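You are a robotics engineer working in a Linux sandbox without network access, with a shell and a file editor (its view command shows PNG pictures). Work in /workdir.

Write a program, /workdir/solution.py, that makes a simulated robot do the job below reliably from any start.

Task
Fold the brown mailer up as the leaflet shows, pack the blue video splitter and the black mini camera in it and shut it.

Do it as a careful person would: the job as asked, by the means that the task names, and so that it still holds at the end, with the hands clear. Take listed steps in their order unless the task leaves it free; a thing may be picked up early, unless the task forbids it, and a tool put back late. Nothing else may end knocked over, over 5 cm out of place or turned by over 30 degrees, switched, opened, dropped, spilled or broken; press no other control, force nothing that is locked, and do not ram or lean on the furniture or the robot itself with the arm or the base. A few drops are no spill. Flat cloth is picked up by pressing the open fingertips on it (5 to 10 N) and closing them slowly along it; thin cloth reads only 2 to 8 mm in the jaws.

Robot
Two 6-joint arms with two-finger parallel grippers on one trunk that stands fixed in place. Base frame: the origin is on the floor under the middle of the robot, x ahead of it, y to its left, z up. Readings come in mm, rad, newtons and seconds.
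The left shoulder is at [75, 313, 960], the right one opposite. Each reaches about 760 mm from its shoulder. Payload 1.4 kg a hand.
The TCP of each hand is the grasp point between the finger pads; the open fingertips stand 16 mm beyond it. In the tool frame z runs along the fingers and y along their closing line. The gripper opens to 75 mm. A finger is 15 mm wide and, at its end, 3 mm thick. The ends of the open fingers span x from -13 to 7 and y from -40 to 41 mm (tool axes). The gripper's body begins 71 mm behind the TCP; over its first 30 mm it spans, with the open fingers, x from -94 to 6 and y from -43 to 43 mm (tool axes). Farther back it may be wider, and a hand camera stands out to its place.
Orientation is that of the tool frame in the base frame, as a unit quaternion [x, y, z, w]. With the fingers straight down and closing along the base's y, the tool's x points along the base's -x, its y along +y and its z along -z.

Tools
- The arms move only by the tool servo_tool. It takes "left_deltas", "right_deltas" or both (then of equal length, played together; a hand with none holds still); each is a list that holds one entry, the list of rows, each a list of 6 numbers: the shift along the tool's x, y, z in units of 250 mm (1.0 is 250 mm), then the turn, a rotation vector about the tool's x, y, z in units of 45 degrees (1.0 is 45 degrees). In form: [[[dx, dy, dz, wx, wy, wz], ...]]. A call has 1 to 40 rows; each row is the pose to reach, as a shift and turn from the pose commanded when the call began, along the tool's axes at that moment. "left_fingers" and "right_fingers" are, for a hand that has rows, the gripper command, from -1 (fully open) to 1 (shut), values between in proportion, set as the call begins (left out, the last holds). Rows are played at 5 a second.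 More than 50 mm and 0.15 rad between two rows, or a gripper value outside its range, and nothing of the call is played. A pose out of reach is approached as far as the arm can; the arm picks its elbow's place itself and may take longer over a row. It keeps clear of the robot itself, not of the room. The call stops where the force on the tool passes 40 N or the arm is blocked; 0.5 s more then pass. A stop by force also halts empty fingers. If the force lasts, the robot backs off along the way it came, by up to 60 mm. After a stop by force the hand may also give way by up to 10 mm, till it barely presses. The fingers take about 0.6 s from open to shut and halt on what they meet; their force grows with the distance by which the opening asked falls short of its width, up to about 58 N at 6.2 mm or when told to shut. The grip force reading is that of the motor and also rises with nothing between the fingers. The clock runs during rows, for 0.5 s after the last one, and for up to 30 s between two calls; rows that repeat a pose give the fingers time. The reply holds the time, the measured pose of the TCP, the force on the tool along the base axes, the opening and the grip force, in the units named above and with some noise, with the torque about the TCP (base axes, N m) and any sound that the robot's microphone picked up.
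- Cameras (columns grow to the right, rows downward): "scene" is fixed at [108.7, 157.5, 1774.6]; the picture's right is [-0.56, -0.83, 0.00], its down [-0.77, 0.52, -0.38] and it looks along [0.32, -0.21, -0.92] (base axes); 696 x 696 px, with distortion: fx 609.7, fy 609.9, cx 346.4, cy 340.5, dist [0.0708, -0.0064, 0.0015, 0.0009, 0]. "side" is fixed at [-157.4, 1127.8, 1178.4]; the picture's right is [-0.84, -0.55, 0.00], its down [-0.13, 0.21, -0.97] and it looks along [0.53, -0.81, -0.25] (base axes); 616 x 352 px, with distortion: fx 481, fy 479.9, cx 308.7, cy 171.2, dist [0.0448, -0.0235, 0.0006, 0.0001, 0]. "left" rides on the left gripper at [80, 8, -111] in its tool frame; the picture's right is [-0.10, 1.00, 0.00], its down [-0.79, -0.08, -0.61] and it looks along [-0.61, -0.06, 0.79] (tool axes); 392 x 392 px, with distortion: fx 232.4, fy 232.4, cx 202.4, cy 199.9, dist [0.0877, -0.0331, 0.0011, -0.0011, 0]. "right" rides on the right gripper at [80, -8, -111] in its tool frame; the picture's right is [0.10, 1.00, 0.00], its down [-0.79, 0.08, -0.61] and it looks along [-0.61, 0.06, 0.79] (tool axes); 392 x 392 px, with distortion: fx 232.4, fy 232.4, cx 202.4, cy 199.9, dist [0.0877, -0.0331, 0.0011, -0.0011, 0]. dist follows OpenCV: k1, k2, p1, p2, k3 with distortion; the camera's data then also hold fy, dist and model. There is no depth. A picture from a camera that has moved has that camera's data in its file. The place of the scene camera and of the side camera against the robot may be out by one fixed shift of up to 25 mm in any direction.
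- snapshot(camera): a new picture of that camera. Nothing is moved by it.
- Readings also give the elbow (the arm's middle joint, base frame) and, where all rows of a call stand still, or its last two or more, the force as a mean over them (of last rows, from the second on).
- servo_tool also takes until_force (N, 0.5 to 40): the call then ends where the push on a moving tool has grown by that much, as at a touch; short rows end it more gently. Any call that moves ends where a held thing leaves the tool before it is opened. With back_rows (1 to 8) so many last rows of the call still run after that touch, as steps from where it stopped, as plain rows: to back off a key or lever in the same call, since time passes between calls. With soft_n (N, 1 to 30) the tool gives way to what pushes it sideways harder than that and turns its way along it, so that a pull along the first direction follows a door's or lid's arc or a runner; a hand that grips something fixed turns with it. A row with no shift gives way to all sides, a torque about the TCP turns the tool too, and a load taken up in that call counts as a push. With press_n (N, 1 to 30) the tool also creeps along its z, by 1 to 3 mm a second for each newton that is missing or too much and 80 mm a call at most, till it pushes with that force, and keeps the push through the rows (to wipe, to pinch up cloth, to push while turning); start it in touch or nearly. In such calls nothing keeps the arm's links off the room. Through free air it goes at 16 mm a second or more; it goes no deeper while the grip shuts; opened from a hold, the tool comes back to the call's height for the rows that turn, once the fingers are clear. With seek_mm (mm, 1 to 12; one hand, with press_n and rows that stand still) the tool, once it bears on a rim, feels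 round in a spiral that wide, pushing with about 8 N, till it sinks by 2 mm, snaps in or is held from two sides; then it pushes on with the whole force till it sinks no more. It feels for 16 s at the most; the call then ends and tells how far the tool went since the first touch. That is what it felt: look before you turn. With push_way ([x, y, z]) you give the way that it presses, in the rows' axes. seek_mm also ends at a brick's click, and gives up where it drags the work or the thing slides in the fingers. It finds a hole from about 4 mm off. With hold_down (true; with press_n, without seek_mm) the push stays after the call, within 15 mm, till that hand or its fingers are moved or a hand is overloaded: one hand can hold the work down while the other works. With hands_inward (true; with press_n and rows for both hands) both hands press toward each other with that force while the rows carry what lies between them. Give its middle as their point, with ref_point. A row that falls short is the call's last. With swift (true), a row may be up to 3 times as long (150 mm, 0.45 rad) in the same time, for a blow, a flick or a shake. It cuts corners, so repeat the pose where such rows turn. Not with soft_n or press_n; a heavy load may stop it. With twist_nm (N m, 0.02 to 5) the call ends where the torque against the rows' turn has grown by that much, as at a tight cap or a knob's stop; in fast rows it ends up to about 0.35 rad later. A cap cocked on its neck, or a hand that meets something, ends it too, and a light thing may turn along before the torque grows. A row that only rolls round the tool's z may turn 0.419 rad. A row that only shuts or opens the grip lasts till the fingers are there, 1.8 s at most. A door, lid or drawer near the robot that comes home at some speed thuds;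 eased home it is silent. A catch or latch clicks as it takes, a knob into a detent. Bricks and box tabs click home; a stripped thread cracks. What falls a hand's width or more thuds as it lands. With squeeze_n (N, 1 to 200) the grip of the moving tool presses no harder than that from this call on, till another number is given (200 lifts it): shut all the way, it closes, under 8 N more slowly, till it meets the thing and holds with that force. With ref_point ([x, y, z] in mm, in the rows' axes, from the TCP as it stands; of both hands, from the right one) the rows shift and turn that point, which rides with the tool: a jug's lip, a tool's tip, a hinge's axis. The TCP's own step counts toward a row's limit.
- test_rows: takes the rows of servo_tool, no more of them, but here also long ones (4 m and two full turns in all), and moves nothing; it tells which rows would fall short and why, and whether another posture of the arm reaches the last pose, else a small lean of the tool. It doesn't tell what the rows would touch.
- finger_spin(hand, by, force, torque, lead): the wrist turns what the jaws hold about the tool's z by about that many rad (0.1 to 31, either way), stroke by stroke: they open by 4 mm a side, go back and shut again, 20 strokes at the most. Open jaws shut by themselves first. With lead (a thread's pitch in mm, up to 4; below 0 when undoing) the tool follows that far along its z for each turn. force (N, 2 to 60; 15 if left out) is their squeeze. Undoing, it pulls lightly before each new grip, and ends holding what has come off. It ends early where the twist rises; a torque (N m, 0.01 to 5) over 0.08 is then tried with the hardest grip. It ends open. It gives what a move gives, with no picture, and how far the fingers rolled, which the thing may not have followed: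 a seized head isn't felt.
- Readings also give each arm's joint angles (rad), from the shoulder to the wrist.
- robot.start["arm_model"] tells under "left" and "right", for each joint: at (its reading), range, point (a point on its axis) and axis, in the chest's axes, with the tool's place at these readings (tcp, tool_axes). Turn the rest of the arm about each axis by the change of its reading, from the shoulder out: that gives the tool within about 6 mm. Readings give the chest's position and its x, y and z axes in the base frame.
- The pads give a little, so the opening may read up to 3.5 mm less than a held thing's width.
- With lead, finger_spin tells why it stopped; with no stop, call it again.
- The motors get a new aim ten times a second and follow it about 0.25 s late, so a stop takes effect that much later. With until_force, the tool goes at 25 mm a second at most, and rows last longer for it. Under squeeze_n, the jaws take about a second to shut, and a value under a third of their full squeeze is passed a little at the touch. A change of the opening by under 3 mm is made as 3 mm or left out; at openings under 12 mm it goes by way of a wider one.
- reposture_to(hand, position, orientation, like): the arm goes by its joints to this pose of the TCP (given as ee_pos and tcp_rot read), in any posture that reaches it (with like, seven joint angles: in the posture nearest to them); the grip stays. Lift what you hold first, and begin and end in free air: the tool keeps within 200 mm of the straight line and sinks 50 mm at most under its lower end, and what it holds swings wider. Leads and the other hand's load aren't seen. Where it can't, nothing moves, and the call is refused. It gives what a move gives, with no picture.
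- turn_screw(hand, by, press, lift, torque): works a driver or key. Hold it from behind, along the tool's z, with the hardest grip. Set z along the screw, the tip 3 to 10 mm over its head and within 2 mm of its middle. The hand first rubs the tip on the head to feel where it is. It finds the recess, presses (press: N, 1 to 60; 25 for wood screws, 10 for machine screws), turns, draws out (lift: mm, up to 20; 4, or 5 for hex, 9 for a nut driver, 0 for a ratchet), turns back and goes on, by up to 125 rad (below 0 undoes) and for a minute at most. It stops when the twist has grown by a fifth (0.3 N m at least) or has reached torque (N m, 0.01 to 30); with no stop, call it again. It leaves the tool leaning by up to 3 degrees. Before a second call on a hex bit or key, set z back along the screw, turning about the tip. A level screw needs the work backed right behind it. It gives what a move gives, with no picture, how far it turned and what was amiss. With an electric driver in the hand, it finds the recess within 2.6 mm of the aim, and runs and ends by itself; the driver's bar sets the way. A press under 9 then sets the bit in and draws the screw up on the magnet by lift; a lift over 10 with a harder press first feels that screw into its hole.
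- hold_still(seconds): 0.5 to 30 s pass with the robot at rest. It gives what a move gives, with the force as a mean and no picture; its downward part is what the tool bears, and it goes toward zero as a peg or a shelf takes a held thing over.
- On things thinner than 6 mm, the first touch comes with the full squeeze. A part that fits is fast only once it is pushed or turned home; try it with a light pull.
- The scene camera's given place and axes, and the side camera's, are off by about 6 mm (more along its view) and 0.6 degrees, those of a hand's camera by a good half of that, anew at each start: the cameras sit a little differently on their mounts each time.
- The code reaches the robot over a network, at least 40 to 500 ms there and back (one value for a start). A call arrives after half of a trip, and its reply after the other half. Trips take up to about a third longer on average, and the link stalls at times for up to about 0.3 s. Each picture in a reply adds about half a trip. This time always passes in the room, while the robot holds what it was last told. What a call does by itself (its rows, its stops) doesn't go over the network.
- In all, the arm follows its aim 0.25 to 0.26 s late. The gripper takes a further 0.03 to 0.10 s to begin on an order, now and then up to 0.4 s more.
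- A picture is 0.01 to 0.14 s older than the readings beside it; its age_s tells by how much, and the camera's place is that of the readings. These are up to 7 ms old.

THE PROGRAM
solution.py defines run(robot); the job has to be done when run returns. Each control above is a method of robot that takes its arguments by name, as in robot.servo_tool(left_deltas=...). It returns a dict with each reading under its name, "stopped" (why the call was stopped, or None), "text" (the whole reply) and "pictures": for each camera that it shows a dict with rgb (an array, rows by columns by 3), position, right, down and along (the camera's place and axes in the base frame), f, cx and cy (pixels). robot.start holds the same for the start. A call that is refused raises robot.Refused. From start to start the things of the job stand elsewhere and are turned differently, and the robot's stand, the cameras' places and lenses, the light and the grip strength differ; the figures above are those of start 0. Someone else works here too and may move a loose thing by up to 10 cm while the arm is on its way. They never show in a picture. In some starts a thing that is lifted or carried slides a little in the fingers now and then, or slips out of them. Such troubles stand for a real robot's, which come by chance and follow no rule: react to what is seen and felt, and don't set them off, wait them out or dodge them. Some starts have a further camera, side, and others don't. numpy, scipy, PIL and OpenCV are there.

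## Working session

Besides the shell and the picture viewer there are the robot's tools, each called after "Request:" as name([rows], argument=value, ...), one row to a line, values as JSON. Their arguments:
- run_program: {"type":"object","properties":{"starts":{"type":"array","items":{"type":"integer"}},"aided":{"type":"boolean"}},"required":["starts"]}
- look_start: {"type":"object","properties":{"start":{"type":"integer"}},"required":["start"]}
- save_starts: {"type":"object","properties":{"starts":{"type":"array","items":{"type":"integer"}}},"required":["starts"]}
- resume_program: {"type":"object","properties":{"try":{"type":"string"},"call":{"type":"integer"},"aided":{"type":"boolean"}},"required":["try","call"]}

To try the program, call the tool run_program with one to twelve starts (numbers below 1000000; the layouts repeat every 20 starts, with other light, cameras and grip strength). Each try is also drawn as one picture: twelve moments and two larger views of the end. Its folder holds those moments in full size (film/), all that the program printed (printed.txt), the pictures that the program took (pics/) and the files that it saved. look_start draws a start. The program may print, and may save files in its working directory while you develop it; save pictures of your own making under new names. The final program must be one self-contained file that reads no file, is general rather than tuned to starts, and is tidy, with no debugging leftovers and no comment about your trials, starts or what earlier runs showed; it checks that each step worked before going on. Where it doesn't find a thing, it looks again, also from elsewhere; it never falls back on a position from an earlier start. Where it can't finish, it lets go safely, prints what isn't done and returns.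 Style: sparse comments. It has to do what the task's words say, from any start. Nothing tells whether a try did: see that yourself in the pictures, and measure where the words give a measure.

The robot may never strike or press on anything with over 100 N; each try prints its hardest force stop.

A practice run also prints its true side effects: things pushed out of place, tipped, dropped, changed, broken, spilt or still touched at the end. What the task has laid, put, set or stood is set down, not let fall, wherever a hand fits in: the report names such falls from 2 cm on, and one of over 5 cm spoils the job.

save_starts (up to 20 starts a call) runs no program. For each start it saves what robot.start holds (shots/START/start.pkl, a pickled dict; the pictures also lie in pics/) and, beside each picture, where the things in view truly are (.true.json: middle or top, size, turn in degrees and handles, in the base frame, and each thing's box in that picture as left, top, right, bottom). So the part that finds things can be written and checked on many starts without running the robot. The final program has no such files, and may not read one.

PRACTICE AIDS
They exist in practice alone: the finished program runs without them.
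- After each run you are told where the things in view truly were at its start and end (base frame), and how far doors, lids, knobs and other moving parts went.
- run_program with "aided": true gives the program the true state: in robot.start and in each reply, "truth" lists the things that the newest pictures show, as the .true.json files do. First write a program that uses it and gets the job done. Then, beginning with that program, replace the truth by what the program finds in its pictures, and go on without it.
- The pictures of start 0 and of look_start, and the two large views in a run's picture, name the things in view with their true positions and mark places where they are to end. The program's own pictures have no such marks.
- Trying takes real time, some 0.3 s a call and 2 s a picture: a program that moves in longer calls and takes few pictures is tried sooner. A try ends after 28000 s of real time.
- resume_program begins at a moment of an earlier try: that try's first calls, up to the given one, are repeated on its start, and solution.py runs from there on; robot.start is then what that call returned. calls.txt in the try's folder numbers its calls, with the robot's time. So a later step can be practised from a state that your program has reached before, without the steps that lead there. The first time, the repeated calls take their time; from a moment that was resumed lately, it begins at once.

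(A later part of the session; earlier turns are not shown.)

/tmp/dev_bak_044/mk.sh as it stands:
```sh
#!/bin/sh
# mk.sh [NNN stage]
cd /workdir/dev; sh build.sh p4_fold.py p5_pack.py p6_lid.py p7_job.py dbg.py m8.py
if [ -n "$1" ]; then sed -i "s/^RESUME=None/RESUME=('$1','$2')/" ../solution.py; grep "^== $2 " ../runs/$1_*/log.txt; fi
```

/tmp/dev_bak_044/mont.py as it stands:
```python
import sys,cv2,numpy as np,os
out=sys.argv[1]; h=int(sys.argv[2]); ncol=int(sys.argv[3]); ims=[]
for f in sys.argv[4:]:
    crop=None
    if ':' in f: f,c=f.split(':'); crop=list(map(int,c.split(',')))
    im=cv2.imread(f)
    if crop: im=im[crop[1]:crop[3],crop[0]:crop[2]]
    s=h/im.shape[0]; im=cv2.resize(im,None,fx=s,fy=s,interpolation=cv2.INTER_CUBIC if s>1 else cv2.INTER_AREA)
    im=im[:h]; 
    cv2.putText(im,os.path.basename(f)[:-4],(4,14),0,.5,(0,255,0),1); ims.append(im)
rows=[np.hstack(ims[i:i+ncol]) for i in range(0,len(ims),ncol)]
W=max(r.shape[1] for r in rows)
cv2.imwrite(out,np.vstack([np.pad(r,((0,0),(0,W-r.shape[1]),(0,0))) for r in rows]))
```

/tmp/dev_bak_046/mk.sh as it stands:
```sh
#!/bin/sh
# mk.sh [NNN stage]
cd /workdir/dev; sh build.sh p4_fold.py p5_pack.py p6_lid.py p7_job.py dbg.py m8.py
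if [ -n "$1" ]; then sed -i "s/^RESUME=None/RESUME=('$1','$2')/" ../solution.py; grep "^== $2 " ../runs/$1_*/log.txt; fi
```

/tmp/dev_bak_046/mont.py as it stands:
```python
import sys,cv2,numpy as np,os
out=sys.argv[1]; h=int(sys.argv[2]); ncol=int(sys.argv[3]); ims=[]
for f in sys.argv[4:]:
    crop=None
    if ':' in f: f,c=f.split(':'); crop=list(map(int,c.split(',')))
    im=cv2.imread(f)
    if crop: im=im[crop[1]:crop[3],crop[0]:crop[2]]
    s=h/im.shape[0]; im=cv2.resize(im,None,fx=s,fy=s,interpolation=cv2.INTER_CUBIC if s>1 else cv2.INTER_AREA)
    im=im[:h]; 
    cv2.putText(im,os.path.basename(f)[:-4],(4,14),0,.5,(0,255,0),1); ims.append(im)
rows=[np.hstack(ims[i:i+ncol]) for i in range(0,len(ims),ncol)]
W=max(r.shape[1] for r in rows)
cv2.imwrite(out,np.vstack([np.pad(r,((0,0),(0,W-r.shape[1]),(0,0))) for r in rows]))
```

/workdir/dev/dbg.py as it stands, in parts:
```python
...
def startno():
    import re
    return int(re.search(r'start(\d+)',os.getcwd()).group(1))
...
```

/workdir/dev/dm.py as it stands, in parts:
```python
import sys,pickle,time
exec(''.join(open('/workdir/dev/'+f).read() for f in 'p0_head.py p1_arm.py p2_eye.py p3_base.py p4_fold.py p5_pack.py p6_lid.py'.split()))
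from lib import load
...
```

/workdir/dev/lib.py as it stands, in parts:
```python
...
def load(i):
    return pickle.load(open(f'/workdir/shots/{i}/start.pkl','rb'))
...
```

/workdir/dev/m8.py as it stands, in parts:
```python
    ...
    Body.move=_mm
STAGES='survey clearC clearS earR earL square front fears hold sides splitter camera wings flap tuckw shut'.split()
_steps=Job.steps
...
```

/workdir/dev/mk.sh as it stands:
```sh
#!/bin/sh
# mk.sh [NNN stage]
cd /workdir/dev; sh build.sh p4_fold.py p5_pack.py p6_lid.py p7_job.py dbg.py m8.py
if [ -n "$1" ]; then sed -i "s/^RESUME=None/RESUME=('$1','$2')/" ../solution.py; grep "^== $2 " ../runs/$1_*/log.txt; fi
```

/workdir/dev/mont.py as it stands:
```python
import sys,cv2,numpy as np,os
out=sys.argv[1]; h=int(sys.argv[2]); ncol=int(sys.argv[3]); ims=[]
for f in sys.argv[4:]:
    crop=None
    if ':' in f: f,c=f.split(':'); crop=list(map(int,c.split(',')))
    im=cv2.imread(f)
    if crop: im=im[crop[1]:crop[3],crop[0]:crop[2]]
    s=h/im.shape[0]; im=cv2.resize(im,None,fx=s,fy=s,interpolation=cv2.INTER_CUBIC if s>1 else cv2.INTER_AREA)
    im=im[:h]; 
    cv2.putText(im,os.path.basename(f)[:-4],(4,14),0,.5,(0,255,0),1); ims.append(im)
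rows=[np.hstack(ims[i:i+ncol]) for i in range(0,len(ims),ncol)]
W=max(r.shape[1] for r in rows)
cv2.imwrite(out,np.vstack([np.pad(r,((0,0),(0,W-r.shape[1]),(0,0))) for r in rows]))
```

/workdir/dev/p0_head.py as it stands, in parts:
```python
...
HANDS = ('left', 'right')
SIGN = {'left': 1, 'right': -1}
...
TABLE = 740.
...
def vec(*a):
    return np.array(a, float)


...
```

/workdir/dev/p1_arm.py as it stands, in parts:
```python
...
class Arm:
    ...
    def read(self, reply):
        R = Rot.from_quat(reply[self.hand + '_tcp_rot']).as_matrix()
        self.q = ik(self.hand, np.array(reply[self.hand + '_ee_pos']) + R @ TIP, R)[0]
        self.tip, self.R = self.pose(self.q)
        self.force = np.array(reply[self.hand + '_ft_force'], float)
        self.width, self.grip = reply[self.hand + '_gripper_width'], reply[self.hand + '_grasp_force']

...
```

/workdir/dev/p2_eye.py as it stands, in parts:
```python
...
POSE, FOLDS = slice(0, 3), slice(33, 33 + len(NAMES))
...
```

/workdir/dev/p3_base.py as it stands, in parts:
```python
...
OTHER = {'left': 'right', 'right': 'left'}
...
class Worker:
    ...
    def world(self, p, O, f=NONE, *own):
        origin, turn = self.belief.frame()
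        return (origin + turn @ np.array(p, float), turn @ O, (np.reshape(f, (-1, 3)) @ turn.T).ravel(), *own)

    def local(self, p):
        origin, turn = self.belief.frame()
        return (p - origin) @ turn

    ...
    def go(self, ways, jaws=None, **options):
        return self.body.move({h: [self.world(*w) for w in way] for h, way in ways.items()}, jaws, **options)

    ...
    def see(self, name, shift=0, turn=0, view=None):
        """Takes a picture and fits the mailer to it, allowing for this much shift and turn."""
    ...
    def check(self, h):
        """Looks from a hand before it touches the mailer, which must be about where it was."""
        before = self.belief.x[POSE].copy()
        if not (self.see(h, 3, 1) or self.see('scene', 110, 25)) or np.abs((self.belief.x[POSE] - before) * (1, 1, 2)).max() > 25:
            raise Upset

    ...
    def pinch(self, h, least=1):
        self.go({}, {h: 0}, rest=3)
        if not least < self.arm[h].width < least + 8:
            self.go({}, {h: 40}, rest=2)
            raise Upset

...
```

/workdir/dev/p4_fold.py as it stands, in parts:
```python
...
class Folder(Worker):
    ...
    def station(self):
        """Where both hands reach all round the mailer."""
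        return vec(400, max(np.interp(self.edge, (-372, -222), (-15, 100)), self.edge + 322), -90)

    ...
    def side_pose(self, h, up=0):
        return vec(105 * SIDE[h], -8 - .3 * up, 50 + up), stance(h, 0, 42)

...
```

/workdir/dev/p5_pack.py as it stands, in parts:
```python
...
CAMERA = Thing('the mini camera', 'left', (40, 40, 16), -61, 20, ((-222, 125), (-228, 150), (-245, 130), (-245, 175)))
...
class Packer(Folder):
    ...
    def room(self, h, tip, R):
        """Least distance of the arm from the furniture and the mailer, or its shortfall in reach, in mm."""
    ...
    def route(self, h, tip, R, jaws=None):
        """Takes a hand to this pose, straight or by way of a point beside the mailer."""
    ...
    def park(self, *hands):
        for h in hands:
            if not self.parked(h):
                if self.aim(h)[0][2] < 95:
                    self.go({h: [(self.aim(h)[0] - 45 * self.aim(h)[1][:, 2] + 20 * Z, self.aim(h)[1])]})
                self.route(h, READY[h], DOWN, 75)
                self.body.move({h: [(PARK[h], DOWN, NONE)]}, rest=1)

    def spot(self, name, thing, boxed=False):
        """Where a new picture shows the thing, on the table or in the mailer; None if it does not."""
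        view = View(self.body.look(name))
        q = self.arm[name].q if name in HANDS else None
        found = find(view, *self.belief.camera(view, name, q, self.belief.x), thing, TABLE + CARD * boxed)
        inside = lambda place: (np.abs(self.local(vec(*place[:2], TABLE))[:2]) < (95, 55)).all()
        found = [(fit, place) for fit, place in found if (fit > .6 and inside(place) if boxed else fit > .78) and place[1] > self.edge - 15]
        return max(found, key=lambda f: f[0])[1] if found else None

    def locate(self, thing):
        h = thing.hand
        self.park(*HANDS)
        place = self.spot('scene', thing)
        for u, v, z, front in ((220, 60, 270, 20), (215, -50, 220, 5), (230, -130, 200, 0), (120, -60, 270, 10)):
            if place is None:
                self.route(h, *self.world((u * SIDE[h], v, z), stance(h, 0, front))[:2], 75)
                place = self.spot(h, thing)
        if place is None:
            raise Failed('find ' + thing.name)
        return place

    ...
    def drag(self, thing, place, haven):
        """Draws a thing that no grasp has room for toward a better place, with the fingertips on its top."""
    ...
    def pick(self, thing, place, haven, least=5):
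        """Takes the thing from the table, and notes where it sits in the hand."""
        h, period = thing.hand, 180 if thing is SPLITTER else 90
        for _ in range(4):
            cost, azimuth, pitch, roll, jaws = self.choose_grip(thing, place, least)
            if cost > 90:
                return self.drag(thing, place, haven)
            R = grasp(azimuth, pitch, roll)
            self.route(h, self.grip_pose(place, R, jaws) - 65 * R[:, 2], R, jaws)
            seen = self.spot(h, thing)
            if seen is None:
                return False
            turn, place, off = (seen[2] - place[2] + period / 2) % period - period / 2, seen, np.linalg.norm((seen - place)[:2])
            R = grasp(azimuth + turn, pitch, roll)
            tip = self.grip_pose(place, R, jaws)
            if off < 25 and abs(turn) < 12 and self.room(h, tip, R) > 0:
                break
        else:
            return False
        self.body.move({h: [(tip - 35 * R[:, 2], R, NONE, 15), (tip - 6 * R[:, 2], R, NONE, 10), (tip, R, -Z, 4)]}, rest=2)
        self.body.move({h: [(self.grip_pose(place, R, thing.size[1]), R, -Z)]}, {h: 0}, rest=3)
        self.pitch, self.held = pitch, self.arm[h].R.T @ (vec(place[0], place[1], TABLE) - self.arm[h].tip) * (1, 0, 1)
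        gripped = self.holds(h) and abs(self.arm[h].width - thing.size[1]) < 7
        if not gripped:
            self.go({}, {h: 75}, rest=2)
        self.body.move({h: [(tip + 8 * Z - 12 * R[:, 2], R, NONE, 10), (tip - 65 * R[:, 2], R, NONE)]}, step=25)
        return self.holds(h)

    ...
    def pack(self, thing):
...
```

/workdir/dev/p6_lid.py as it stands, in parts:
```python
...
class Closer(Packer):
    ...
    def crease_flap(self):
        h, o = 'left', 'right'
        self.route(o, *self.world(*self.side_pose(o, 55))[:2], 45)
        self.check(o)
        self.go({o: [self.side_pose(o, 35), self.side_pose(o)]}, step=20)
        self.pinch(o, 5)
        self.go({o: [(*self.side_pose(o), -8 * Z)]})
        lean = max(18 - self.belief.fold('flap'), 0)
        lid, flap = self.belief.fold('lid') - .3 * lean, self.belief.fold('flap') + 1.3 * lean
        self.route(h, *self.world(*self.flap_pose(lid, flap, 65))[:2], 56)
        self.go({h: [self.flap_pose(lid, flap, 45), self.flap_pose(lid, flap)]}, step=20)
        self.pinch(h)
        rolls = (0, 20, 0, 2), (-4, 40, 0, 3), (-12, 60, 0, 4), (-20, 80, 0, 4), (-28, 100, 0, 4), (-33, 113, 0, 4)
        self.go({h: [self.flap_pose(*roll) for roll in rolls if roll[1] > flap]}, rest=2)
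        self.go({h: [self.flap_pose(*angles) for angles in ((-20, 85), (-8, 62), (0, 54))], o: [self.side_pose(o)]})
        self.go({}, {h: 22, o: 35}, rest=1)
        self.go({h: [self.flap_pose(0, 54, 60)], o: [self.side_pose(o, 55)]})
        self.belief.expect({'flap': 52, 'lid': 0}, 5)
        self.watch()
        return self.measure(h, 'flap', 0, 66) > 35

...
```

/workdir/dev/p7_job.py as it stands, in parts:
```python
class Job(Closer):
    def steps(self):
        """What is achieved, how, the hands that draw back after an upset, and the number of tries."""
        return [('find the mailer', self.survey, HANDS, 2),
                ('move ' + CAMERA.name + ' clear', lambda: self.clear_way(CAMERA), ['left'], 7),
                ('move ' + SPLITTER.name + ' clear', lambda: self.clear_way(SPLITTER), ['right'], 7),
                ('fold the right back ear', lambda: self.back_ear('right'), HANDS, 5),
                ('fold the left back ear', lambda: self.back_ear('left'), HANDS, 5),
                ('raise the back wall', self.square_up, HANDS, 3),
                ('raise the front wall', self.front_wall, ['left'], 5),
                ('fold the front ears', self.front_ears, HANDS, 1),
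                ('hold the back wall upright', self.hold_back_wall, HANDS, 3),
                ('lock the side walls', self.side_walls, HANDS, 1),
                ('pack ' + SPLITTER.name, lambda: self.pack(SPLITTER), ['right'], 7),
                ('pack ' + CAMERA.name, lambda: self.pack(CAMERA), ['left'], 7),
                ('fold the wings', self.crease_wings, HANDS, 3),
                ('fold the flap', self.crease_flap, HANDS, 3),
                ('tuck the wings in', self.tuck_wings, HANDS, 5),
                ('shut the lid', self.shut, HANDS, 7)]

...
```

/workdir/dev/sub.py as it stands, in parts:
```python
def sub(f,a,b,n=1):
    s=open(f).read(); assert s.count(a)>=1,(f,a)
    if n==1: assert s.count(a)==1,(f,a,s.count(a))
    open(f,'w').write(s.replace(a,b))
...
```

```bash
cd /workdir && sh dev/lg.sh 050_start362 '== camera' | cut -c1-200 | head -70; cat dev/lg.sh dev/pic.py dev/fl.py
```

```text
== camera call 264 wall 990
  SPOT scene the mini camera boxed None 0.89 0.89 0.89 0.86 true [('519,319,751', -24.0, 0)] local None
  SPOT scene the mini camera  522,305,63 0.89 0.89 0.88 0.86 true [('519,319,751', -24.0, 0)] local -203,135,0
  GRIP cost,az,pitch,roll,jaws 5,153,5,0,75
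unpark:1 #267 531s L -117,-146,241 e2,-1,-4 F-1,-1,-1 w75/0 l=0 @404,104,-84
route:11 #268 534s L -203,124,63 e4,-4,-4 F-1,-8,0 w75/0 l=0 @404,104,-84
  SPOT left the mini camera  528,305,63 0.93 0.90 0.79 0.64 true [('519,319,751', -24.0, 0)] local -201,140,0
pick:19 #271 540s L -203,137,1 e-0,-2,-1 F-1,0,3 w75/0 l=0 @404,104,-84
pick:20 #272 542s L -203,137,1 e-0,-2,-2 F-1,-3,3 w0/39 l=0 @404,104,-84
pick:24 #273 544s L -189,127,2 e14,-11,0 F3,1,5 w74/0 l=0 @404,104,-84
pick:25 #274 546s L -206,132,67 e-0,-1,0 F0,1,-2 w75/0 l=0 @404,104,-84
  AGAIN camera
park:4 #275 547s L -206,130,132 e2,-0,0 F0,-1,-1 w75/0 l=0 @404,104,-84
route:11 #276 550s L -121,-146,243 e-2,-1,-2 F-0,0,-0 w75/0 l=0 @404,104,-84
park:6 #277 553s L -396,-171,243 e-4,2,-2 F2,-2,-1 w75/0 @404,104,-84
  SPOT scene the mini camera boxed None 0.47 0.45 true [('510,232,751', -12.0, 0)] local None
  SPOT scene the mini camera  None 0.54 0.46 0.45 0.30 true [('510,232,751', -12.0, 0)] local None
unpark:1 #280 557s L -117,-144,245 e2,1,-0 F-2,-3,-3 w75/0 l=0 @404,104,-84
route:11 #281 559s L -221,64,270 e-1,4,0 F1,0,0 w75/0 l=0 @404,104,-84
  SPOT left the mini camera  None 0.60 0.52 true [('510,232,751', -12.0, 0)] local None
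route:11 #284 563s L -215,-52,221 e-0,-2,1 F-0,3,1 w75/0 l=0 @404,104,-84
  SPOT left the mini camera  510,216,83 0.81 0.67 0.28 0.27 true [('510,232,751', -12.0, 0)] local -114,116,0
  GRIP cost,az,pitch,roll,jaws 191,173,10,0,75
route:11 #287 570s L -114,115,61 e-0,-1,-2 F-1,-4,-0 w0/39 l=0 @404,104,-84
drag:11 #288 574s L -221,124,12 e-7,-4,-6 F-0,-4,2 w0/39 l=-1 @405,104,-84
drag:12 #289 576s L -216,128,62 e-3,-0,-1 F1,0,-2 w0/39 l=-1 @405,104,-84
  AGAIN camera
park:4 #290 578s L -211,118,128 e-1,1,2 F-0,-3,-2 w0/40 l=-1 @405,104,-84
route:11 #291 582s L -121,-146,248 e-2,-1,3 F0,-0,-1 w75/0 l=-1 @405,104,-84
park:6 #292 584s L -395,-175,245 e-3,-2,0 F1,-2,-2 w75/0 @405,104,-84
  SPOT scene the mini camera boxed None 0.56 0.45 0.44 0.29 true [('510,232,751', -12.0, 0)] local None
  SPOT scene the mini camera  None 0.48 0.45 0.29 true [('510,232,751', -12.0, 0)] local None
unpark:1 #295 588s L -114,-146,246 e5,-1,1 F-1,-2,-0 w75/0 l=-1 @405,104,-84
route:11 #296 590s L -222,59,268 e-2,-1,-2 F1,-2,-2 w75/0 l=-1 @405,104,-84
  SPOT left the mini camera  None 0.53 0.50 true [('510,232,751', -12.0, 0)] local None
route:11 #299 594s L -216,-53,222 e-1,-3,2 F-0,1,-1 w75/0 l=-1 @405,104,-84
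  SPOT left the mini camera  509,216,85 0.86 0.69 0.60 0.29 true [('510,232,751', -12.0, 0)] local -114,115,0
  GRIP cost,az,pitch,roll,jaws 173,175,10,0,75
route:11 #302 600s L -115,115,64 e-1,0,1 F-2,-3,1 w0/37 l=-1 @405,104,-84
drag:11 #303 605s L -221,122,10 e-8,-6,-8 F1,-3,1 w0/37 l=-1 @402,112,-84
drag:12 #304 607s L -216,131,62 e-3,2,-1 F-0,5,-2 w0/37 l=-1 @402,112,-84
  AGAIN camera
park:4 #305 608s L -215,118,125 e-1,1,-2 F0,-1,-2 w0/36 l=-1 @402,112,-84
route:11 #306 612s L -120,-142,248 e-1,3,3 F1,1,-2 w75/0 l=-1 @402,112,-84
park:6 #307 614s L -392,-170,242 e0,3,-3 F2,-2,-2 w75/0 @402,112,-84
  SPOT scene the mini camera boxed None 0.46 0.45 0.28 true [('510,232,751', -12.0, 0)] local None
  SPOT scene the mini camera  None 0.46 0.45 0.36 0.28 true [('510,232,751', -12.0, 0)] local None
unpark:1 #310 618s L -118,-143,239 e1,1,-6 F-3,-3,-2 w75/0 l=-1 @402,112,-84
route:11 #311 621s L -224,62,271 e-4,2,1 F-0,-2,-2 w75/0 l=-1 @402,112,-84
  SPOT left the mini camera  None  true [('510,232,751', -12.0, 0)] local None
route:11 #314 624s L -213,-47,222 e2,3,2 F-1,2,2 w75/0 l=-1 @402,112,-84
  SPOT left the mini camera  354,426,41 0.83 0.80 0.65 0.26 true [('510,232,751', -12.0, 0)] local -336,-23,0
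  GRIP cost,az,pitch,roll,jaws 5,131,5,0,75
route:11 #317 629s L -341,-25,63 e1,2,-4 F0,-1,1 w75/0 l=-1 @402,112,-84
  SPOT left the mini camera  None 0.66 true [('510,232,751', -12.0, 0)] local None
  AGAIN camera
park:4 #320 633s L -344,-29,129 e2,1,-2 F0,-1,-2 w75/0 l=-1 @402,112,-84
route:11 #321 636s L -115,-147,245 e4,-3,-0 F-1,-1,-2 w75/0 l=-1 @402,112,-84
park:6 #322 638s L -393,-174,242 e-0,-1,-3 F2,-2,-1 w75/0 @402,112,-84
  SPOT scene the mini camera boxed None 0.56 0.46 0.45 true [('510,232,751', -12.0, 0)] local None
  SPOT scene the mini camera  None 0.46 0.45 0.37 0.31 true [('510,232,751', -12.0, 0)] local None
unpark:1 #325 642s L -117,-143,244 e2,1,-1 F-3,-2,-1 w75/0 l=-1 @402,112,-84
route:11 #326 644s L -224,60,265 e-4,0,-5 F0,-3,-2 w75/0 l=-1 @402,112,-84
  SPOT left the mini camera  None  true [('510,232,751', -12.0, 0)] local None
route:11 #329 648s L -214,-52,220 e1,-2,0 F0,3,2 w75/0 l=-1 @402,112,-84
  SPOT left the mini camera  341,425,34 0.80 0.75 0.67 0.65 true [('510,232,751', -12.0, 0)] local -336,-36,0
  GRIP cost,az,pitch,roll,jaws 5,124,5,0,75
route:11 #332 654s L -343,-39,66 e0,1,-0 F1,-0,0 w75/0 l=-1 @402,112,-84
  SPOT left the mini camera  None 0.73 true [('510,232,751', -12.0, 0)] local None
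  AGAIN camera
#!/bin/sh
# lg.sh run [from-regex]
cd /workdir/runs/$1*; sed -n "/${2:-.}/,\$p" log.txt | sed -E 's/ (lbe|lfe|liw|low|lwt|rbe|rfe|riw|row|rwt|bw|fw|lo|lt|li|ro|rt|ri|b)=(8[789]|9[0123])//g; s/; the commanded pose is now the measured one//' | cut -c1-190
import pickle,glob,sys
def pic(run,n):
    d=glob.glob('/workdir/runs/'+run+'*')[0]; R=pickle.load(open(d+'/log.pkl','rb')); J=[f for f in sorted(glob.glob(d+'/pics/*.png')) if '/000_' not in f]
    S=[r['n'] for r in R if r['call']=='snapshot']; return J[len(J)-len(S)+S.index(n)]
if __name__=='__main__': print(*[pic(sys.argv[1],int(n)) for n in sys.argv[2:]])
# offline: scan a fold in a saved snapshot
import sys,pickle,glob,json,re
exec(''.join(open('/workdir/dev/'+f).read() for f in 'p0_head.py p1_arm.py p2_eye.py'.split()))
from PIL import Image
from pic import pic
np.set_printoptions(precision=0,suppress=True,linewidth=200)
def shot(run,n):
    d=glob.glob('/workdir/runs/'+run+'*')[0]; R=pickle.load(open(d+'/log.pkl','rb')); f=pic(run,n)
    P=json.load(open(f[:-3]+'json')); P['rgb']=np.array(Image.open(f).convert('RGB')); i=[r['n'] for r in R].index(n)
    h=R[i]['args']['camera']; B=Belief(); B.x,B.P,B.mount=R[i]['belief']; q=None
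    if h!='scene':
        a=next(r for r in R[i::-1] if r['call']!='snapshot')['r']; q=Arm(h,a).q
    return View(P),h,q,B,R[i]['r']
if __name__=='__main__':
  for d in sorted(glob.glob('../runs/044_*')):
    L=open(d+'/log.txt').read(); m=re.search(r'== tuckw call (\d+)',L)
    if not m: continue
    o=[]
    for n in (int(m[1])+2,int(m[1])+3):
        v,h,q,B,r=shot(d[8:],n); B.stir(3,1); B.expect({'flap':30},15); x=B.match(v,h,q,B.x)[0]
        a,lead=B.scan(v,h,q,x,'flap',np.arange(0,81,3.)); o.append('%s %.0f lead %.1f'%(h,a,lead))
    print(d,o,[t['now'] for t in r['truth']['things'] if 'flap' in t['name'] and 'now' in t] if isinstance(r['truth'],dict) else [t['now'] for t in r['truth'] if 'flap' in t['name'] and 'now' in t])
```

```bash
cd /workdir && python3 dev/mont.py /tmp/a.png 420 3 $(python3 dev/pic.py 050_start362 279 283 286 316 319 331) && grep -n "SPOT" runs/050_start*/log.txt | grep -v boxed | awk '{print $1,$3,$4,$5,$6,$7,$8,$9,$10,$11,$12}' | cut -c6-110 | grep -v None | head -100
```

```text
050_start347/log.txt:17: scene the mini camera 578,248,-1 0.93 0.93 0.92 0.90 true
050_start347/log.txt:19: scene the video splitter 531,-195,142 0.83 0.82 0.80 0.80 true
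050_start347/log.txt:24: right the video splitter 534,-198,144 0.98 0.96 0.94 true [('528,-193,750',
050_start347/log.txt:36: scene the video splitter 592,-203,25 0.87 0.86 0.83 true [('587,-199,750',
050_start347/log.txt:252: scene the video splitter 593,-205,25 0.86 0.86 0.83 true [('587,-199,750',
050_start347/log.txt:256: right the video splitter 595,-208,26 0.96 0.95 0.93 true [('587,-199,750',
050_start347/log.txt:271: scene the mini camera 577,245,-1 0.94 0.93 0.93 0.92 true
050_start347/log.txt:275: left the mini camera 571,246,2 0.86 0.85 0.82 0.80 true
050_start347/log.txt:288: scene the mini camera 407,268,70 0.91 0.90 0.88 0.51 true
050_start347/log.txt:292: left the mini camera 409,269,68 0.96 0.95 0.94 0.94 true
050_start348/log.txt:17: scene the mini camera 564,221,53 0.92 0.92 0.91 0.91 true
050_start348/log.txt:22: left the mini camera 565,227,53 0.98 0.97 0.97 0.96 true
050_start348/log.txt:34: scene the mini camera 524,280,62 0.92 0.92 0.91 0.91 true
050_start348/log.txt:36: scene the video splitter 583,-214,170 0.88 0.82 0.80 true [('575,-218,750',
050_start348/log.txt:242: scene the video splitter 586,-207,172 0.86 0.83 0.80 true [('575,-218,750',
050_start348/log.txt:246: right the video splitter 589,-208,173 0.98 0.97 0.95 true [('575,-218,750',
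050_start348/log.txt:261: scene the mini camera 525,287,67 0.81 0.75 0.74 0.71 true
050_start348/log.txt:265: left the mini camera 521,289,65 0.96 0.95 0.95 0.80 true
050_start349/log.txt:17: scene the mini camera 441,180,46 0.90 0.90 0.90 0.77 true
050_start349/log.txt:22: left the mini camera 444,183,48 0.96 0.96 0.96 0.95 true
050_start349/log.txt:34: scene the mini camera 521,206,65 0.91 0.90 0.90 0.88 true
050_start349/log.txt:36: scene the video splitter 565,-283,173 0.83 0.80 0.77 true [('556,-280,750',
050_start349/log.txt:240: scene the video splitter 565,-282,171 0.84 0.80 0.77 true [('556,-280,750',
050_start349/log.txt:244: right the video splitter 565,-280,165 0.96 0.95 0.94 true [('556,-280,750',
050_start349/log.txt:259: scene the mini camera 521,205,66 0.91 0.91 0.90 0.87 true
050_start349/log.txt:263: left the mini camera 524,207,64 0.92 0.77 0.77 0.64 true
050_start349/log.txt:274: scene the mini camera 503,221,23 0.94 0.94 0.94 0.93 true
050_start349/log.txt:278: left the mini camera 504,223,19 0.95 0.95 0.93 0.79 true
050_start350/log.txt:17: scene the mini camera 542,335,35 0.90 0.89 0.89 0.89 true
050_start350/log.txt:19: scene the video splitter 502,-165,-1 0.93 0.88 0.84 true [('498,-166,750',
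050_start350/log.txt:24: right the video splitter 500,-169,-2 0.94 0.93 0.67 true [('498,-166,750',
050_start350/log.txt:36: scene the video splitter 594,-159,26 0.94 0.91 0.90 true [('591,-160,750',
050_start350/log.txt:246: scene the video splitter 590,-166,25 0.94 0.91 0.90 true [('591,-160,750',
050_start350/log.txt:250: right the video splitter 587,-170,23 0.97 0.94 0.89 true [('591,-160,750',
050_start350/log.txt:265: scene the mini camera 547,327,29 0.88 0.87 0.87 0.87 true
050_start350/log.txt:269: left the mini camera 549,331,32 0.97 0.97 0.97 0.96 true
050_start351/log.txt:17: scene the mini camera 396,160,21 0.89 0.89 0.88 0.52 true
050_start351/log.txt:22: left the mini camera 397,165,20 0.97 0.96 0.95 0.95 true
050_start351/log.txt:34: scene the mini camera 523,198,63 0.94 0.94 0.94 0.79 true
050_start351/log.txt:36: scene the video splitter 493,-280,172 0.91 0.90 0.88 0.75 true
050_start351/log.txt:41: right the video splitter 501,-279,172 0.98 0.95 0.93 true [('498,-282,750',
050_start351/log.txt:51: scene the video splitter 481,-281,168 0.91 0.90 0.89 0.77 true
050_start351/log.txt:56: right the video splitter 488,-281,168 0.98 0.96 0.94 true [('485,-283,750',
050_start351/log.txt:68: scene the video splitter 560,-246,25 0.92 0.90 0.87 0.79 true
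050_start351/log.txt:274: scene the video splitter 563,-238,26 0.92 0.90 0.88 0.78 true
050_start351/log.txt:278: right the video splitter 572,-234,26 0.97 0.94 0.90 true [('565,-249,750',
050_start351/log.txt:293: scene the mini camera 519,206,64 0.94 0.94 0.94 0.80 true
050_start351/log.txt:297: left the mini camera 523,213,67 0.89 0.88 0.87 true [('531,197,751',
050_start352/log.txt:17: scene the mini camera 509,300,8 0.94 0.93 0.93 0.81 true
050_start352/log.txt:19: scene the video splitter 561,-148,20 0.93 0.90 0.89 true [('557,-145,750',
050_start352/log.txt:223: scene the video splitter 562,-151,20 0.93 0.90 0.89 true [('557,-145,750',
050_start352/log.txt:227: right the video splitter 561,-154,20 0.97 0.95 0.92 true [('557,-145,750',
050_start352/log.txt:245: left the mini camera 510,300,5 0.94 0.94 0.94 0.91 true
050_start352/log.txt:248: left the mini camera 511,298,5 0.87 0.75 0.71 0.62 true
050_start353/log.txt:17: scene the mini camera 652,188,10 0.93 0.93 0.93 0.93 true
050_start353/log.txt:22: left the mini camera 655,193,10 0.94 0.94 0.94 0.93 true
050_start353/log.txt:34: scene the mini camera 519,202,65 0.92 0.92 0.91 0.91 true
050_start353/log.txt:36: scene the video splitter 634,-296,98 0.92 0.90 0.88 true [('643,-294,750',
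050_start353/log.txt:252: scene the video splitter 627,-296,98 0.92 0.90 0.88 true [('643,-294,750',
050_start353/log.txt:256: right the video splitter 635,-305,98 0.95 0.93 0.92 true [('643,-294,750',
050_start353/log.txt:271: scene the mini camera 514,202,64 0.88 0.87 0.85 0.85 true
050_start353/log.txt:275: left the mini camera 517,204,64 0.92 0.87 0.77 0.69 true
050_start360/log.txt:17: scene the mini camera 645,247,75 0.93 0.93 0.92 0.92 true
050_start360/log.txt:22: left the mini camera 645,254,75 0.97 0.97 0.97 0.97 true
050_start360/log.txt:34: scene the mini camera 574,340,64 0.91 0.91 0.90 0.90 true
050_start360/log.txt:36: scene the video splitter 638,-146,117 0.89 0.87 0.83 true [('634,-148,750',
050_start360/log.txt:41: right the video splitter 645,-143,115 0.92 0.91 0.90 true [('634,-148,750',
050_start360/log.txt:53: scene the video splitter 586,-165,25 0.91 0.89 0.84 0.65 true
050_start360/log.txt:257: scene the video splitter 585,-161,26 0.91 0.89 0.83 0.58 true
050_start360/log.txt:261: right the video splitter 591,-160,23 0.97 0.96 0.93 true [('583,-166,750',
050_start360/log.txt:276: scene the mini camera 566,343,65 0.91 0.91 0.90 0.89 true
050_start360/log.txt:280: left the mini camera 564,349,66 0.97 0.96 0.96 0.96 true
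050_start361/log.txt:17: scene the mini camera 640,240,58 0.94 0.94 0.94 0.79 true
050_start361/log.txt:19: scene the video splitter 593,-240,155 0.87 0.85 0.82 true [('596,-238,750',
050_start361/log.txt:226: scene the video splitter 585,-247,154 0.88 0.85 0.82 0.62 true
050_start361/log.txt:230: right the video splitter 585,-250,152 0.96 0.96 0.92 true [('596,-238,750',
050_start361/log.txt:245: scene the mini camera 642,231,58 0.94 0.94 0.94 0.92 true
050_start361/log.txt:249: left the mini camera 643,235,55 0.95 0.94 0.93 0.92 true
050_start361/log.txt:262: scene the mini camera 400,230,63 0.94 0.94 0.63 0.41 true
050_start361/log.txt:266: left the mini camera 401,229,63 0.96 0.95 0.95 0.93 true
050_start362/log.txt:17: scene the mini camera 499,333,52 0.90 0.90 0.89 0.64 true
050_start362/log.txt:22: left the mini camera 505,333,51 0.96 0.96 0.96 0.96 true
050_start362/log.txt:34: scene the mini camera 518,315,68 0.91 0.91 0.90 0.83 true
050_start362/log.txt:36: scene the video splitter 451,-163,25 0.93 0.91 0.89 true [('457,-160,750',
050_start362/log.txt:41: right the video splitter 453,-172,23 0.95 0.94 0.93 true [('457,-160,750',
050_start362/log.txt:53: scene the video splitter 561,-129,25 0.93 0.91 0.89 true [('567,-126,750',
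050_start362/log.txt:270: scene the video splitter 557,-138,24 0.94 0.91 0.89 true [('567,-126,750',
050_start362/log.txt:274: right the video splitter 558,-144,24 0.96 0.95 0.91 true [('567,-126,750',
050_start362/log.txt:289: scene the mini camera 522,305,63 0.89 0.89 0.88 0.86 true
050_start362/log.txt:293: left the mini camera 528,305,63 0.93 0.90 0.79 0.64 true
050_start362/log.txt:308: left the mini camera 510,216,83 0.81 0.67 0.28 0.27 true
050_start362/log.txt:323: left the mini camera 509,216,85 0.86 0.69 0.60 0.29 true
050_start362/log.txt:338: left the mini camera 354,426,41 0.83 0.80 0.65 0.26 true
050_start362/log.txt:352: left the mini camera 341,425,34 0.80 0.75 0.67 0.65 true
050_start375/log.txt:17: scene the mini camera 617,300,66 0.93 0.93 0.92 0.92 true
050_start375/log.txt:19: scene the video splitter 531,-200,136 0.91 0.89 0.86 true [('534,-201,750',
050_start375/log.txt:261: scene the video splitter 535,-194,137 0.91 0.88 0.86 true [('534,-201,750',
050_start375/log.txt:265: right the video splitter 535,-196,139 0.96 0.95 0.94 true [('534,-201,750',
050_start375/log.txt:280: scene the mini camera 614,307,65 0.92 0.92 0.91 0.91 true
050_start375/log.txt:284: left the mini camera 614,312,66 0.94 0.93 0.93 0.93 true
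```

View /tmp/a.png

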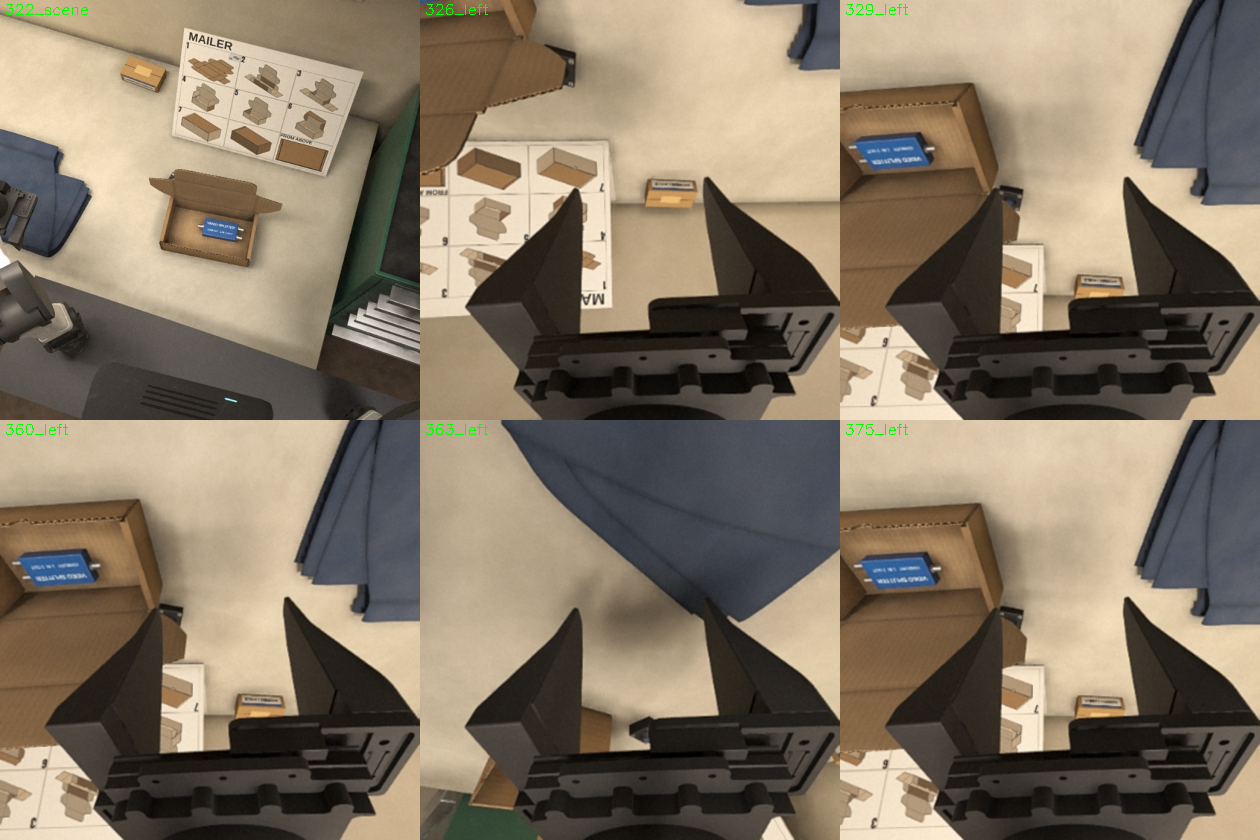

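```bash
cd /workdir/dev && cat > /tmp/e.py <<'EOF'
import sys; sys.path.insert(0,'/workdir/dev')
from sub import *
sub('p5_pack.py','''    def spot(self, name, thing, boxed=False):''','''    def take_wall(self, h):
        self.route(h, *self.world(*self.side_pose(h, 55))[:2], 45)
        self.check(h)
        self.go({h: [self.side_pose(h, 35), self.side_pose(h)]}, step=20)
        self.pinch(h, 5)

    def slide(self, h, off):
        """Draws the folded mailer by a side wall to this far beside its station; False if it is there already."""
        goal = self.station() + (10, off * SIGN[h], 0)
        if not self.folded or abs(self.belief.x[1] - goal[1]) < 55:
            return False
        self.park(OTHER[h])
        self.take_wall(h)
        self.belief.x[POSE] = goal
        self.go({h: [self.side_pose(h)]}, step=20, rest=2)
        self.go({}, {h: 35}, rest=1)
        self.go({h: [self.side_pose(h, 55)]})
        self.park(h)
        self.see('scene', 110, 25)
        return True

    def spot(self, name, thing, boxed=False):''')
sub('p5_pack.py','''        place = self.spot('scene', thing)
        for u, v''','''        place = self.spot('scene', thing)
        if place is None and self.slide(OTHER[h], 110):
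            place = self.spot('scene', thing)
        for u, v''')
sub('p5_pack.py','''            if cost > 90:
                return self.drag(thing, place, haven)
''','''            if cost > 90:
                if abs(self.local(vec(*place[:2], TABLE))[0]) > 175 or not self.slide(OTHER[h], 110):
                    self.drag(thing, place, haven)
                return False
''')
sub('p6_lid.py','''        self.route(o, *self.world(*self.side_pose(o, 55))[:2], 45)
        self.check(o)
        self.go({o: [self.side_pose(o, 35), self.side_pose(o)]}, step=20)
        self.pinch(o, 5)
''','''        self.take_wall(o)
''')
sub('p7_job.py','''['right'], 7),
                ('pack ' + CAMERA.name, lambda: self.pack(CAMERA), ['left'], 7),
''','''HANDS, 8),
                ('bring the mailer back from the left', lambda: not self.slide('right', 0), HANDS, 4),
                ('pack ' + CAMERA.name, lambda: self.pack(CAMERA), HANDS, 8),
                ('bring the mailer back from the right', lambda: not self.slide('left', 0), HANDS, 4),
''')
sub('m8.py','splitter camera wings','splitter backS camera backC wings')
EOF
python3 /tmp/e.py; cat sub.py; cd /workdir; python3 - <<'EOF'
import glob,pickle,numpy as np
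for d in sorted(glob.glob('runs/050_*')+glob.glob('runs/049_*')):
    try: st=pickle.load(open(d+'/state_splitter.pkl','rb'))
    except Exception as e: continue
    e=st['job']['edge']; y=max(np.interp(e,(-372,-222),(-15,100)),e+322); x=st['belief']['x'][:3]
    print(d[5:],round(e),np.round(x),'dy %.0f'%(x[1]-y))
EOF
```

```text
def sub(f,a,b,n=1):
    s=open(f).read(); assert s.count(a)>=1,(f,a)
    if n==1: assert s.count(a)==1,(f,a,s.count(a))
    open(f,'w').write(s.replace(a,b))
def cut(f,a,b,new):
    s=open(f).read(); i=s.index(a); j=s.index(b,i) if b else len(s); open(f,'w').write(s[:i]+new+s[j:])
049_start334 -229 [404.  96. -90.] dy 1
049_start335 -277 [405.  65. -91.] dy 7
049_start337 -274 [404.  66. -90.] dy 6
049_start338 -328 [405.  20. -87.] dy 1
049_start339 -283 [403.  61. -90.] dy 7
049_start340 -223 [408.  99. -88.] dy 0
049_start341 -331 [410.  17. -89.] dy 0
049_start342 -229 [409.  93. -87.] dy -2
049_start343 -283 [412.  51. -86.] dy -2
049_start344 -280 [403.  59. -90.] dy 4
049_start345 -283 [410.  53. -88.] dy 0
049_start346 -325 [405.  25. -90.] dy 4
050_start347 -280 [406.  58. -90.] dy 2
050_start348 -274 [401.  69. -90.] dy 9
050_start349 -376 [408.  -5. -93.] dy 10
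050_start350 -226 [407.  95. -88.] dy -2
050_start351 -376 [410.   4. -95.] dy 19
050_start352 -229 [405.  97. -88.] dy 2
050_start353 -379 [409. -15. -90.] dy -0
050_start360 -223 [406. 102. -89.] dy 2
050_start361 -331 [406.  14. -89.] dy -3
050_start362 -229 [408.  93. -86.] dy -2
050_start375 -277 [413.  61. -90.] dy 3
050_start376 -274 [406.  61. -88.] dy 1
```

```bash
cd /workdir/dev && sh mk.sh && (time python3 dry.py $(seq 0 19) > /tmp/dry0.txt 2>&1); grep -v "grip" /tmp/dry0.txt | awk '{print $1,$2,$3}' | sort | uniq -c | sort -rn | head -20; grep grip /tmp/dry0.txt | awk '{print $NF}' | cut -d, -f1 | sort -n | tail -8 | tr '\n' ' '
```

```text
     28 lock:12 left platform
     20 The mailer is
      2 route:11 right margin
      1 start 9 time
      1 start 8 time
      1 start 7 time
      1 start 6 time
      1 start 5 time
      1 start 4 time
      1 start 3 time
      1 start 2 time
      1 start 19 time
      1 start 18 time
      1 start 17 time
      1 start 16 time
      1 start 15 time
      1 start 14 time
      1 start 13 time
      1 start 12 time
      1 start 11 time
49 49 50 56 76 78 81 121 
real	1m29.833s
user	1m27.278s
sys	0m1.173s
```

```bash
cd /workdir/dev && grep -E "route:11" /tmp/dry0.txt; grep -B3 -A3 -E "> (121|81|78|76)," /tmp/dry0.txt | grep -E "grip|start"; cat > tweak.py <<'EOF'
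_pk0=Packer.pack
def _pk1(s,thing):
    if thing.name not in s.__dict__.setdefault('slid',[]):
        s.slid.append(thing.name); s.slide(OTHER[thing.hand],110)
    return _pk0(s,thing)
Packer.pack=_pk1
EOF
python3 dry.py 0 1 2 3 5 6 9 11 13 18 > /tmp/dry1.txt 2>&1; grep -v "lock:12" /tmp/dry1.txt | grep -v "The mailer" | cut -c1-150 | head -70
```

```text
   route:11 right margin 0.00 row 4 [0.22, 1.4, 0.25, 1.34, 1.56, -0.14] [569.0, -188.0, 801.0]
   route:11 right margin 0.00 row 0 [0.24, 1.21, 0.25, 1.46, 1.56, -0.14] [561.0, -180.0, 897.0]
   grip the mini camera 575,345,-25 -> 10,155,10,0,75
   grip the mini camera 640,245,-14 -> 25,166,25,0,75
   grip the video splitter 595,-160,25 -> 49,205,15,-12,64
   grip the video splitter 634,-148,117 -> 78,131,42,6,64
   grip the video splitter 595,-160,205 -> 49,205,15,-12,64
start 12 time 558 calls 254
   grip the mini camera 525,207,-25 -> 5,65,5,0,75
   grip the mini camera 660,191,100 -> 35,190,35,0,75
   grip the video splitter 643,-294,-82 -> 76,112,25,12,64
   grip the mini camera 525,207,155 -> 5,155,5,0,75
start 13 time 564 calls 257
   grip the mini camera 486,288,45 -> 5,135,5,0,75
   grip the video splitter 620,-124,54 -> 81,206,25,0,75
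   grip the mini camera 525,322,155 -> 5,155,5,0,75
start 14 time 558 calls 254
   grip the mini camera 525,284,-25 -> 5,155,5,0,75
   grip the mini camera 455,233,6 -> 5,96,5,0,75
   grip the video splitter 580,-183,25 -> 15,205,15,0,75
   grip the video splitter 632,-157,-105 -> 121,-133,20,-12,75
   grip the mini camera 575,345,-25 -> 10,155,10,0,75
   grip the mini camera 640,245,-14 -> 25,166,25,0,75
   grip the video splitter 595,-160,25 -> 49,205,15,-12,64
   grip the video splitter 634,-148,117 -> 78,131,42,6,64
   grip the video splitter 595,-160,205 -> 49,205,15,-12,64
   grip the mini camera 575,345,155 -> 10,155,10,0,75
start 0 time 655 calls 302
   grip the mini camera 575,268,-25 -> 8,65,5,0,75
   grip the mini camera 642,243,-34 -> 30,146,30,0,75
Traceback (most recent call last):
  File "/workdir/dev/dry.py", line 55, in <module>
    f=Fake(i); G['run'](f); print('start',i,'time',round(f.t),'calls',f.n)
               ~~~~~~~~^^^
  File "<string>", line 1669, in run
  File "<string>", line 1493, in work
  File "<string>", line 710, in insist
  File "<string>", line 1635, in g
  File "<string>", line 1472, in <lambda>
  File "<string>", line 5, in _pk1
  File "<string>", line 5, in _pk1
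  File "<string>", line 5, in _pk1
  [Previous line repeated 991 more times]
RecursionError: maximum recursion depth exceeded
```

```bash
cd /workdir/dev && awk '/> 121,/{f=1} f&&/^start/{print; f=0}' /tmp/dry0.txt; awk '/route:11/{f=1} f&&/^start/{print; f=0}' /tmp/dry0.txt; grep -l "^drag" ../runs/04[5-9]*/log.txt ../runs/050*/log.txt; cat > tweak.py <<'EOF'
if not hasattr(Packer,'pk0'): Packer.pk0=Packer.pack
def _pk1(s,thing):
    if thing.name not in s.__dict__.setdefault('slid',[]):
        s.slid.append(thing.name); s.slide(OTHER[thing.hand],110)
    return s.pk0(thing)
Packer.pack=_pk1
EOF
python3 dry.py 0 1 2 3 5 6 9 11 13 18 > /tmp/dry1.txt 2>&1; grep -v "lock:12" /tmp/dry1.txt | grep -v "The mailer" | grep -v grip | cut -c1-150 | head -70
```

```text
start 17 time 586 calls 265
start 17 time 586 calls 265
../runs/048_start317/log.txt
../runs/049_start334/log.txt
../runs/049_start337/log.txt
../runs/050_start362/log.txt
start 0 time 655 calls 302
start 1 time 630 calls 290
start 2 time 651 calls 302
start 3 time 600 calls 278
start 5 time 627 calls 290
start 6 time 652 calls 302
start 9 time 629 calls 293
start 11 time 654 calls 305
start 13 time 632 calls 293
start 18 time 625 calls 290
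```

```bash
cd /workdir/dev && cat > /tmp/r.py <<'EOF'
import sys
sys.path.insert(0,'/workdir/dev')
exec(''.join(open('/workdir/dev/'+f).read() for f in 'p0_head.py p1_arm.py p2_eye.py p3_base.py p4_fold.py p5_pack.py p6_lid.py'.split()))
from lib import load
class R: start=load(0)
J=Closer(R)
for edge in (-222,-275,-328,-376):
    J.edge=edge; o=[]
    for h in HANDS:
        for off in (-110,0,110):
            J.belief.x[POSE]=J.station()+(10,off*SIGN[h],0)
            o.append('%s%+d %s'%(h[0],off,'/'.join('%.0f'%J.room(h,*J.world(*J.side_pose(h,up))[:2]) for up in (0,55))))
    print(edge,*o,sep='  ')
EOF
python3 /tmp/r.py; : > tweak.py; cat resume.txt; grep -E "^== (splitter|camera)" ../runs/050_start{362,349,350,347,361}/log.txt
```

```text
-222  l-110 55/43  l+0 55/43  l+110 55/43  r-110 55/43  r+0 55/43  r+110 55/43
-275  l-110 55/43  l+0 55/43  l+110 55/43  r-110 55/43  r+0 55/43  r+110 55/43
-328  l-110 55/43  l+0 55/43  l+110 55/43  r-110 55/43  r+0 55/43  r+110 55/43
-376  l-110 55/43  l+0 55/43  l+110 55/43  r-110 55/43  r+0 55/43  r+110 55/43
{317:('044','splitter'),319:('044','hold'),315:('044','hold')}
../runs/050_start362/log.txt:== splitter call 244 wall 951
../runs/050_start362/log.txt:== camera call 264 wall 990
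../runs/050_start349/log.txt:== splitter call 221 wall 885
../runs/050_start349/log.txt:== camera call 241 wall 940
../runs/050_start350/log.txt:== splitter call 227 wall 823
../runs/050_start350/log.txt:== camera call 247 wall 855
../runs/050_start347/log.txt:== splitter call 229 wall 869
../runs/050_start347/log.txt:== camera call 249 wall 905
../runs/050_start361/log.txt:== splitter call 209 wall 791
../runs/050_start361/log.txt:== camera call 229 wall 825
```

```bash
cd /workdir/dev && echo "{362:('050','camera'),349:('050','splitter'),350:('050','splitter')}" > resume.txt; cat > tweak.py <<'EOF'
if not hasattr(Packer,'pk0'): Packer.pk0=Packer.pack
def _pk1(s,thing):
    if thing.name not in s.__dict__.setdefault('slid',[]):
        s.slid.append(thing.name); s.slide(OTHER[thing.hand],110)
    return s.pk0(thing)
if startno()!=362: Packer.pack=_pk1
EOF
sh mk.sh
```

```text
(no output)
```

Request:
resume_program(try="050_start362", call=264, aided=true)

```text
start 362: the program ran to its end; ended at 837 s after 156 calls; force stops 1, the hardest at 40 N; side effects: none; picture: runs/051_start362/film.png
truly, at the start (base frame, mm): brown mailer middle [278.0, 110.0, 741.0], turned -84.0 degrees; blue video splitter middle [457.0, -160.0, 750.0], turned -155.0 degrees; brown mailer inside top [282.0, 111.0, 743.0], turned -84.0 degrees; black mini camera middle [500.0, 337.0, 751.0], turned -38.0 degrees; brown mailer right outer wall middle [294.0, -31.0, 741.0], turned to -0.0 degrees (shut 90.0, open 0.0); brown mailer right wall top middle [299.0, -68.0, 741.0], turned to 0.0 degrees (shut 90.0, open 0.0); folded work shorts middle [358.0, 578.0, 764.0], turned -89.0 degrees; brown mailer right front ear middle [202.0, -30.0, 741.0],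 turned to -0.0 degrees (shut 90.0, open 0.0); brown mailer right inner wall middle [303.0, -105.0, 741.0], turned to 0.0 degrees (shut 90.0, open 0.0); folded work shorts middle [352.0, 569.0, 748.0], turned -91.0 degrees; brown mailer right back ear middle [384.0, -10.0, 741.0], turned to 0.0 degrees (shut 90.0, open 0.0); brown mailer front wall middle [186.0, 100.0, 741.0], turned to 0.0 degrees (shut 90.0, open 0.0); brown mailer back wall middle [371.0, 121.0, 741.0], turned to -0.0 degrees (shut 90.0, open 0.0); brown mailer right lid wing middle [476.0, 10.0, 741.0], turned to 0.0 degrees (shut 90.0, open 0.0); brown mailer lid middle [462.0, 131.0, 741.0], turned to -0.0 degrees (shut 90.0, open 0.0); brown mailer left inner wall middle [254.0, 326.0, 741.0], turned to 0.0 degrees (shut 90.0, open 0.0)
truly, at the end (base frame, mm): brown mailer middle [390.0, 101.0, 741.0], turned -87.0 degrees; blue video splitter middle [409.0, 78.0, 753.0], turned -86.0 degrees; brown mailer inside top [394.0, 102.0, 743.0], turned -87.0 degrees; black mini camera middle [404.0, 163.0, 754.0], turned 3.0 degrees; folded work shorts middle [358.0, 578.0, 764.0], turned -89.0 degrees; folded work shorts middle [352.0, 569.0, 748.0], turned -91.0 degrees; top tool cabinet drawer middle [501.0, -600.0, 872.0], slid to 0.0 (shut 0.0, open 375.0); second tool cabinet drawer middle [501.0, -600.0, 779.0], slid to 0.0 (shut 0.0, open 375.0); brown mailer left wall top middle [384.0, 206.0, 810.0], turned to 87.5 degrees (shut 90.0, open 0.0); brown mailer left front ear middle [351.0, 204.0, 774.0], turned to 89.5 degrees (shut 90.0, open 0.0); brown mailer left outer wall middle [384.0, 210.0, 776.0], turned to 89.6 degrees (shut 90.0, open 0.0); brown mailer left inner wall middle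 [384.0, 203.0, 776.0], turned to 91.9 degrees (shut 90.0, open 0.0); brown mailer left lid wing middle [385.0, 199.0, 782.0], turned to 89.1 degrees (shut 90.0, open 0.0); brown mailer left back ear middle [416.0, 208.0, 774.0], turned to 89.5 degrees (shut 90.0, open 0.0); third tool cabinet drawer middle [501.0, -600.0, 685.0], slid to 0.0 (shut 0.0, open 375.0)
truly, parts that move: brown mailer right outer wall turns from 90 (shut) to 0 (open) degrees: -0 at the start, -0.1 to 90.4 on the way, 89.6 at the end; brown mailer right wall top turns from 90 (shut) to 0 (open) degrees: 0 at the start, -0.1 to 98 on the way, 88.6 at the end; brown mailer right front ear turns from 90 (shut) to 0 (open) degrees: -0 at the start, -78.2 to 172 on the way, 89.5 at the end; brown mailer right inner wall turns from 90 (shut) to 0 (open) degrees: 0 at the start, 0 to 109.8 on the way, 91.8 at the end; brown mailer right back ear turns from 90 (shut) to 0 (open) degrees: 0 at the start, 0 to 172 on the way, 89.5 at the end; brown mailer front wall turns from 90 (shut) to 0 (open) degrees: 0 at the start, 0 to 161.3 on the way, 89.3 at the end; brown mailer back wall turns from 90 (shut) to 0 (open) degrees: -0 at the start, -0.1 to 92.3 on the way, 91 at the end; brown mailer right lid wing turns from 90 (shut) to 0 (open) degrees: 0 at the start, -2.3 to 104.2 on the way, 88.1 at the end
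The mailer is packed and shut.
```

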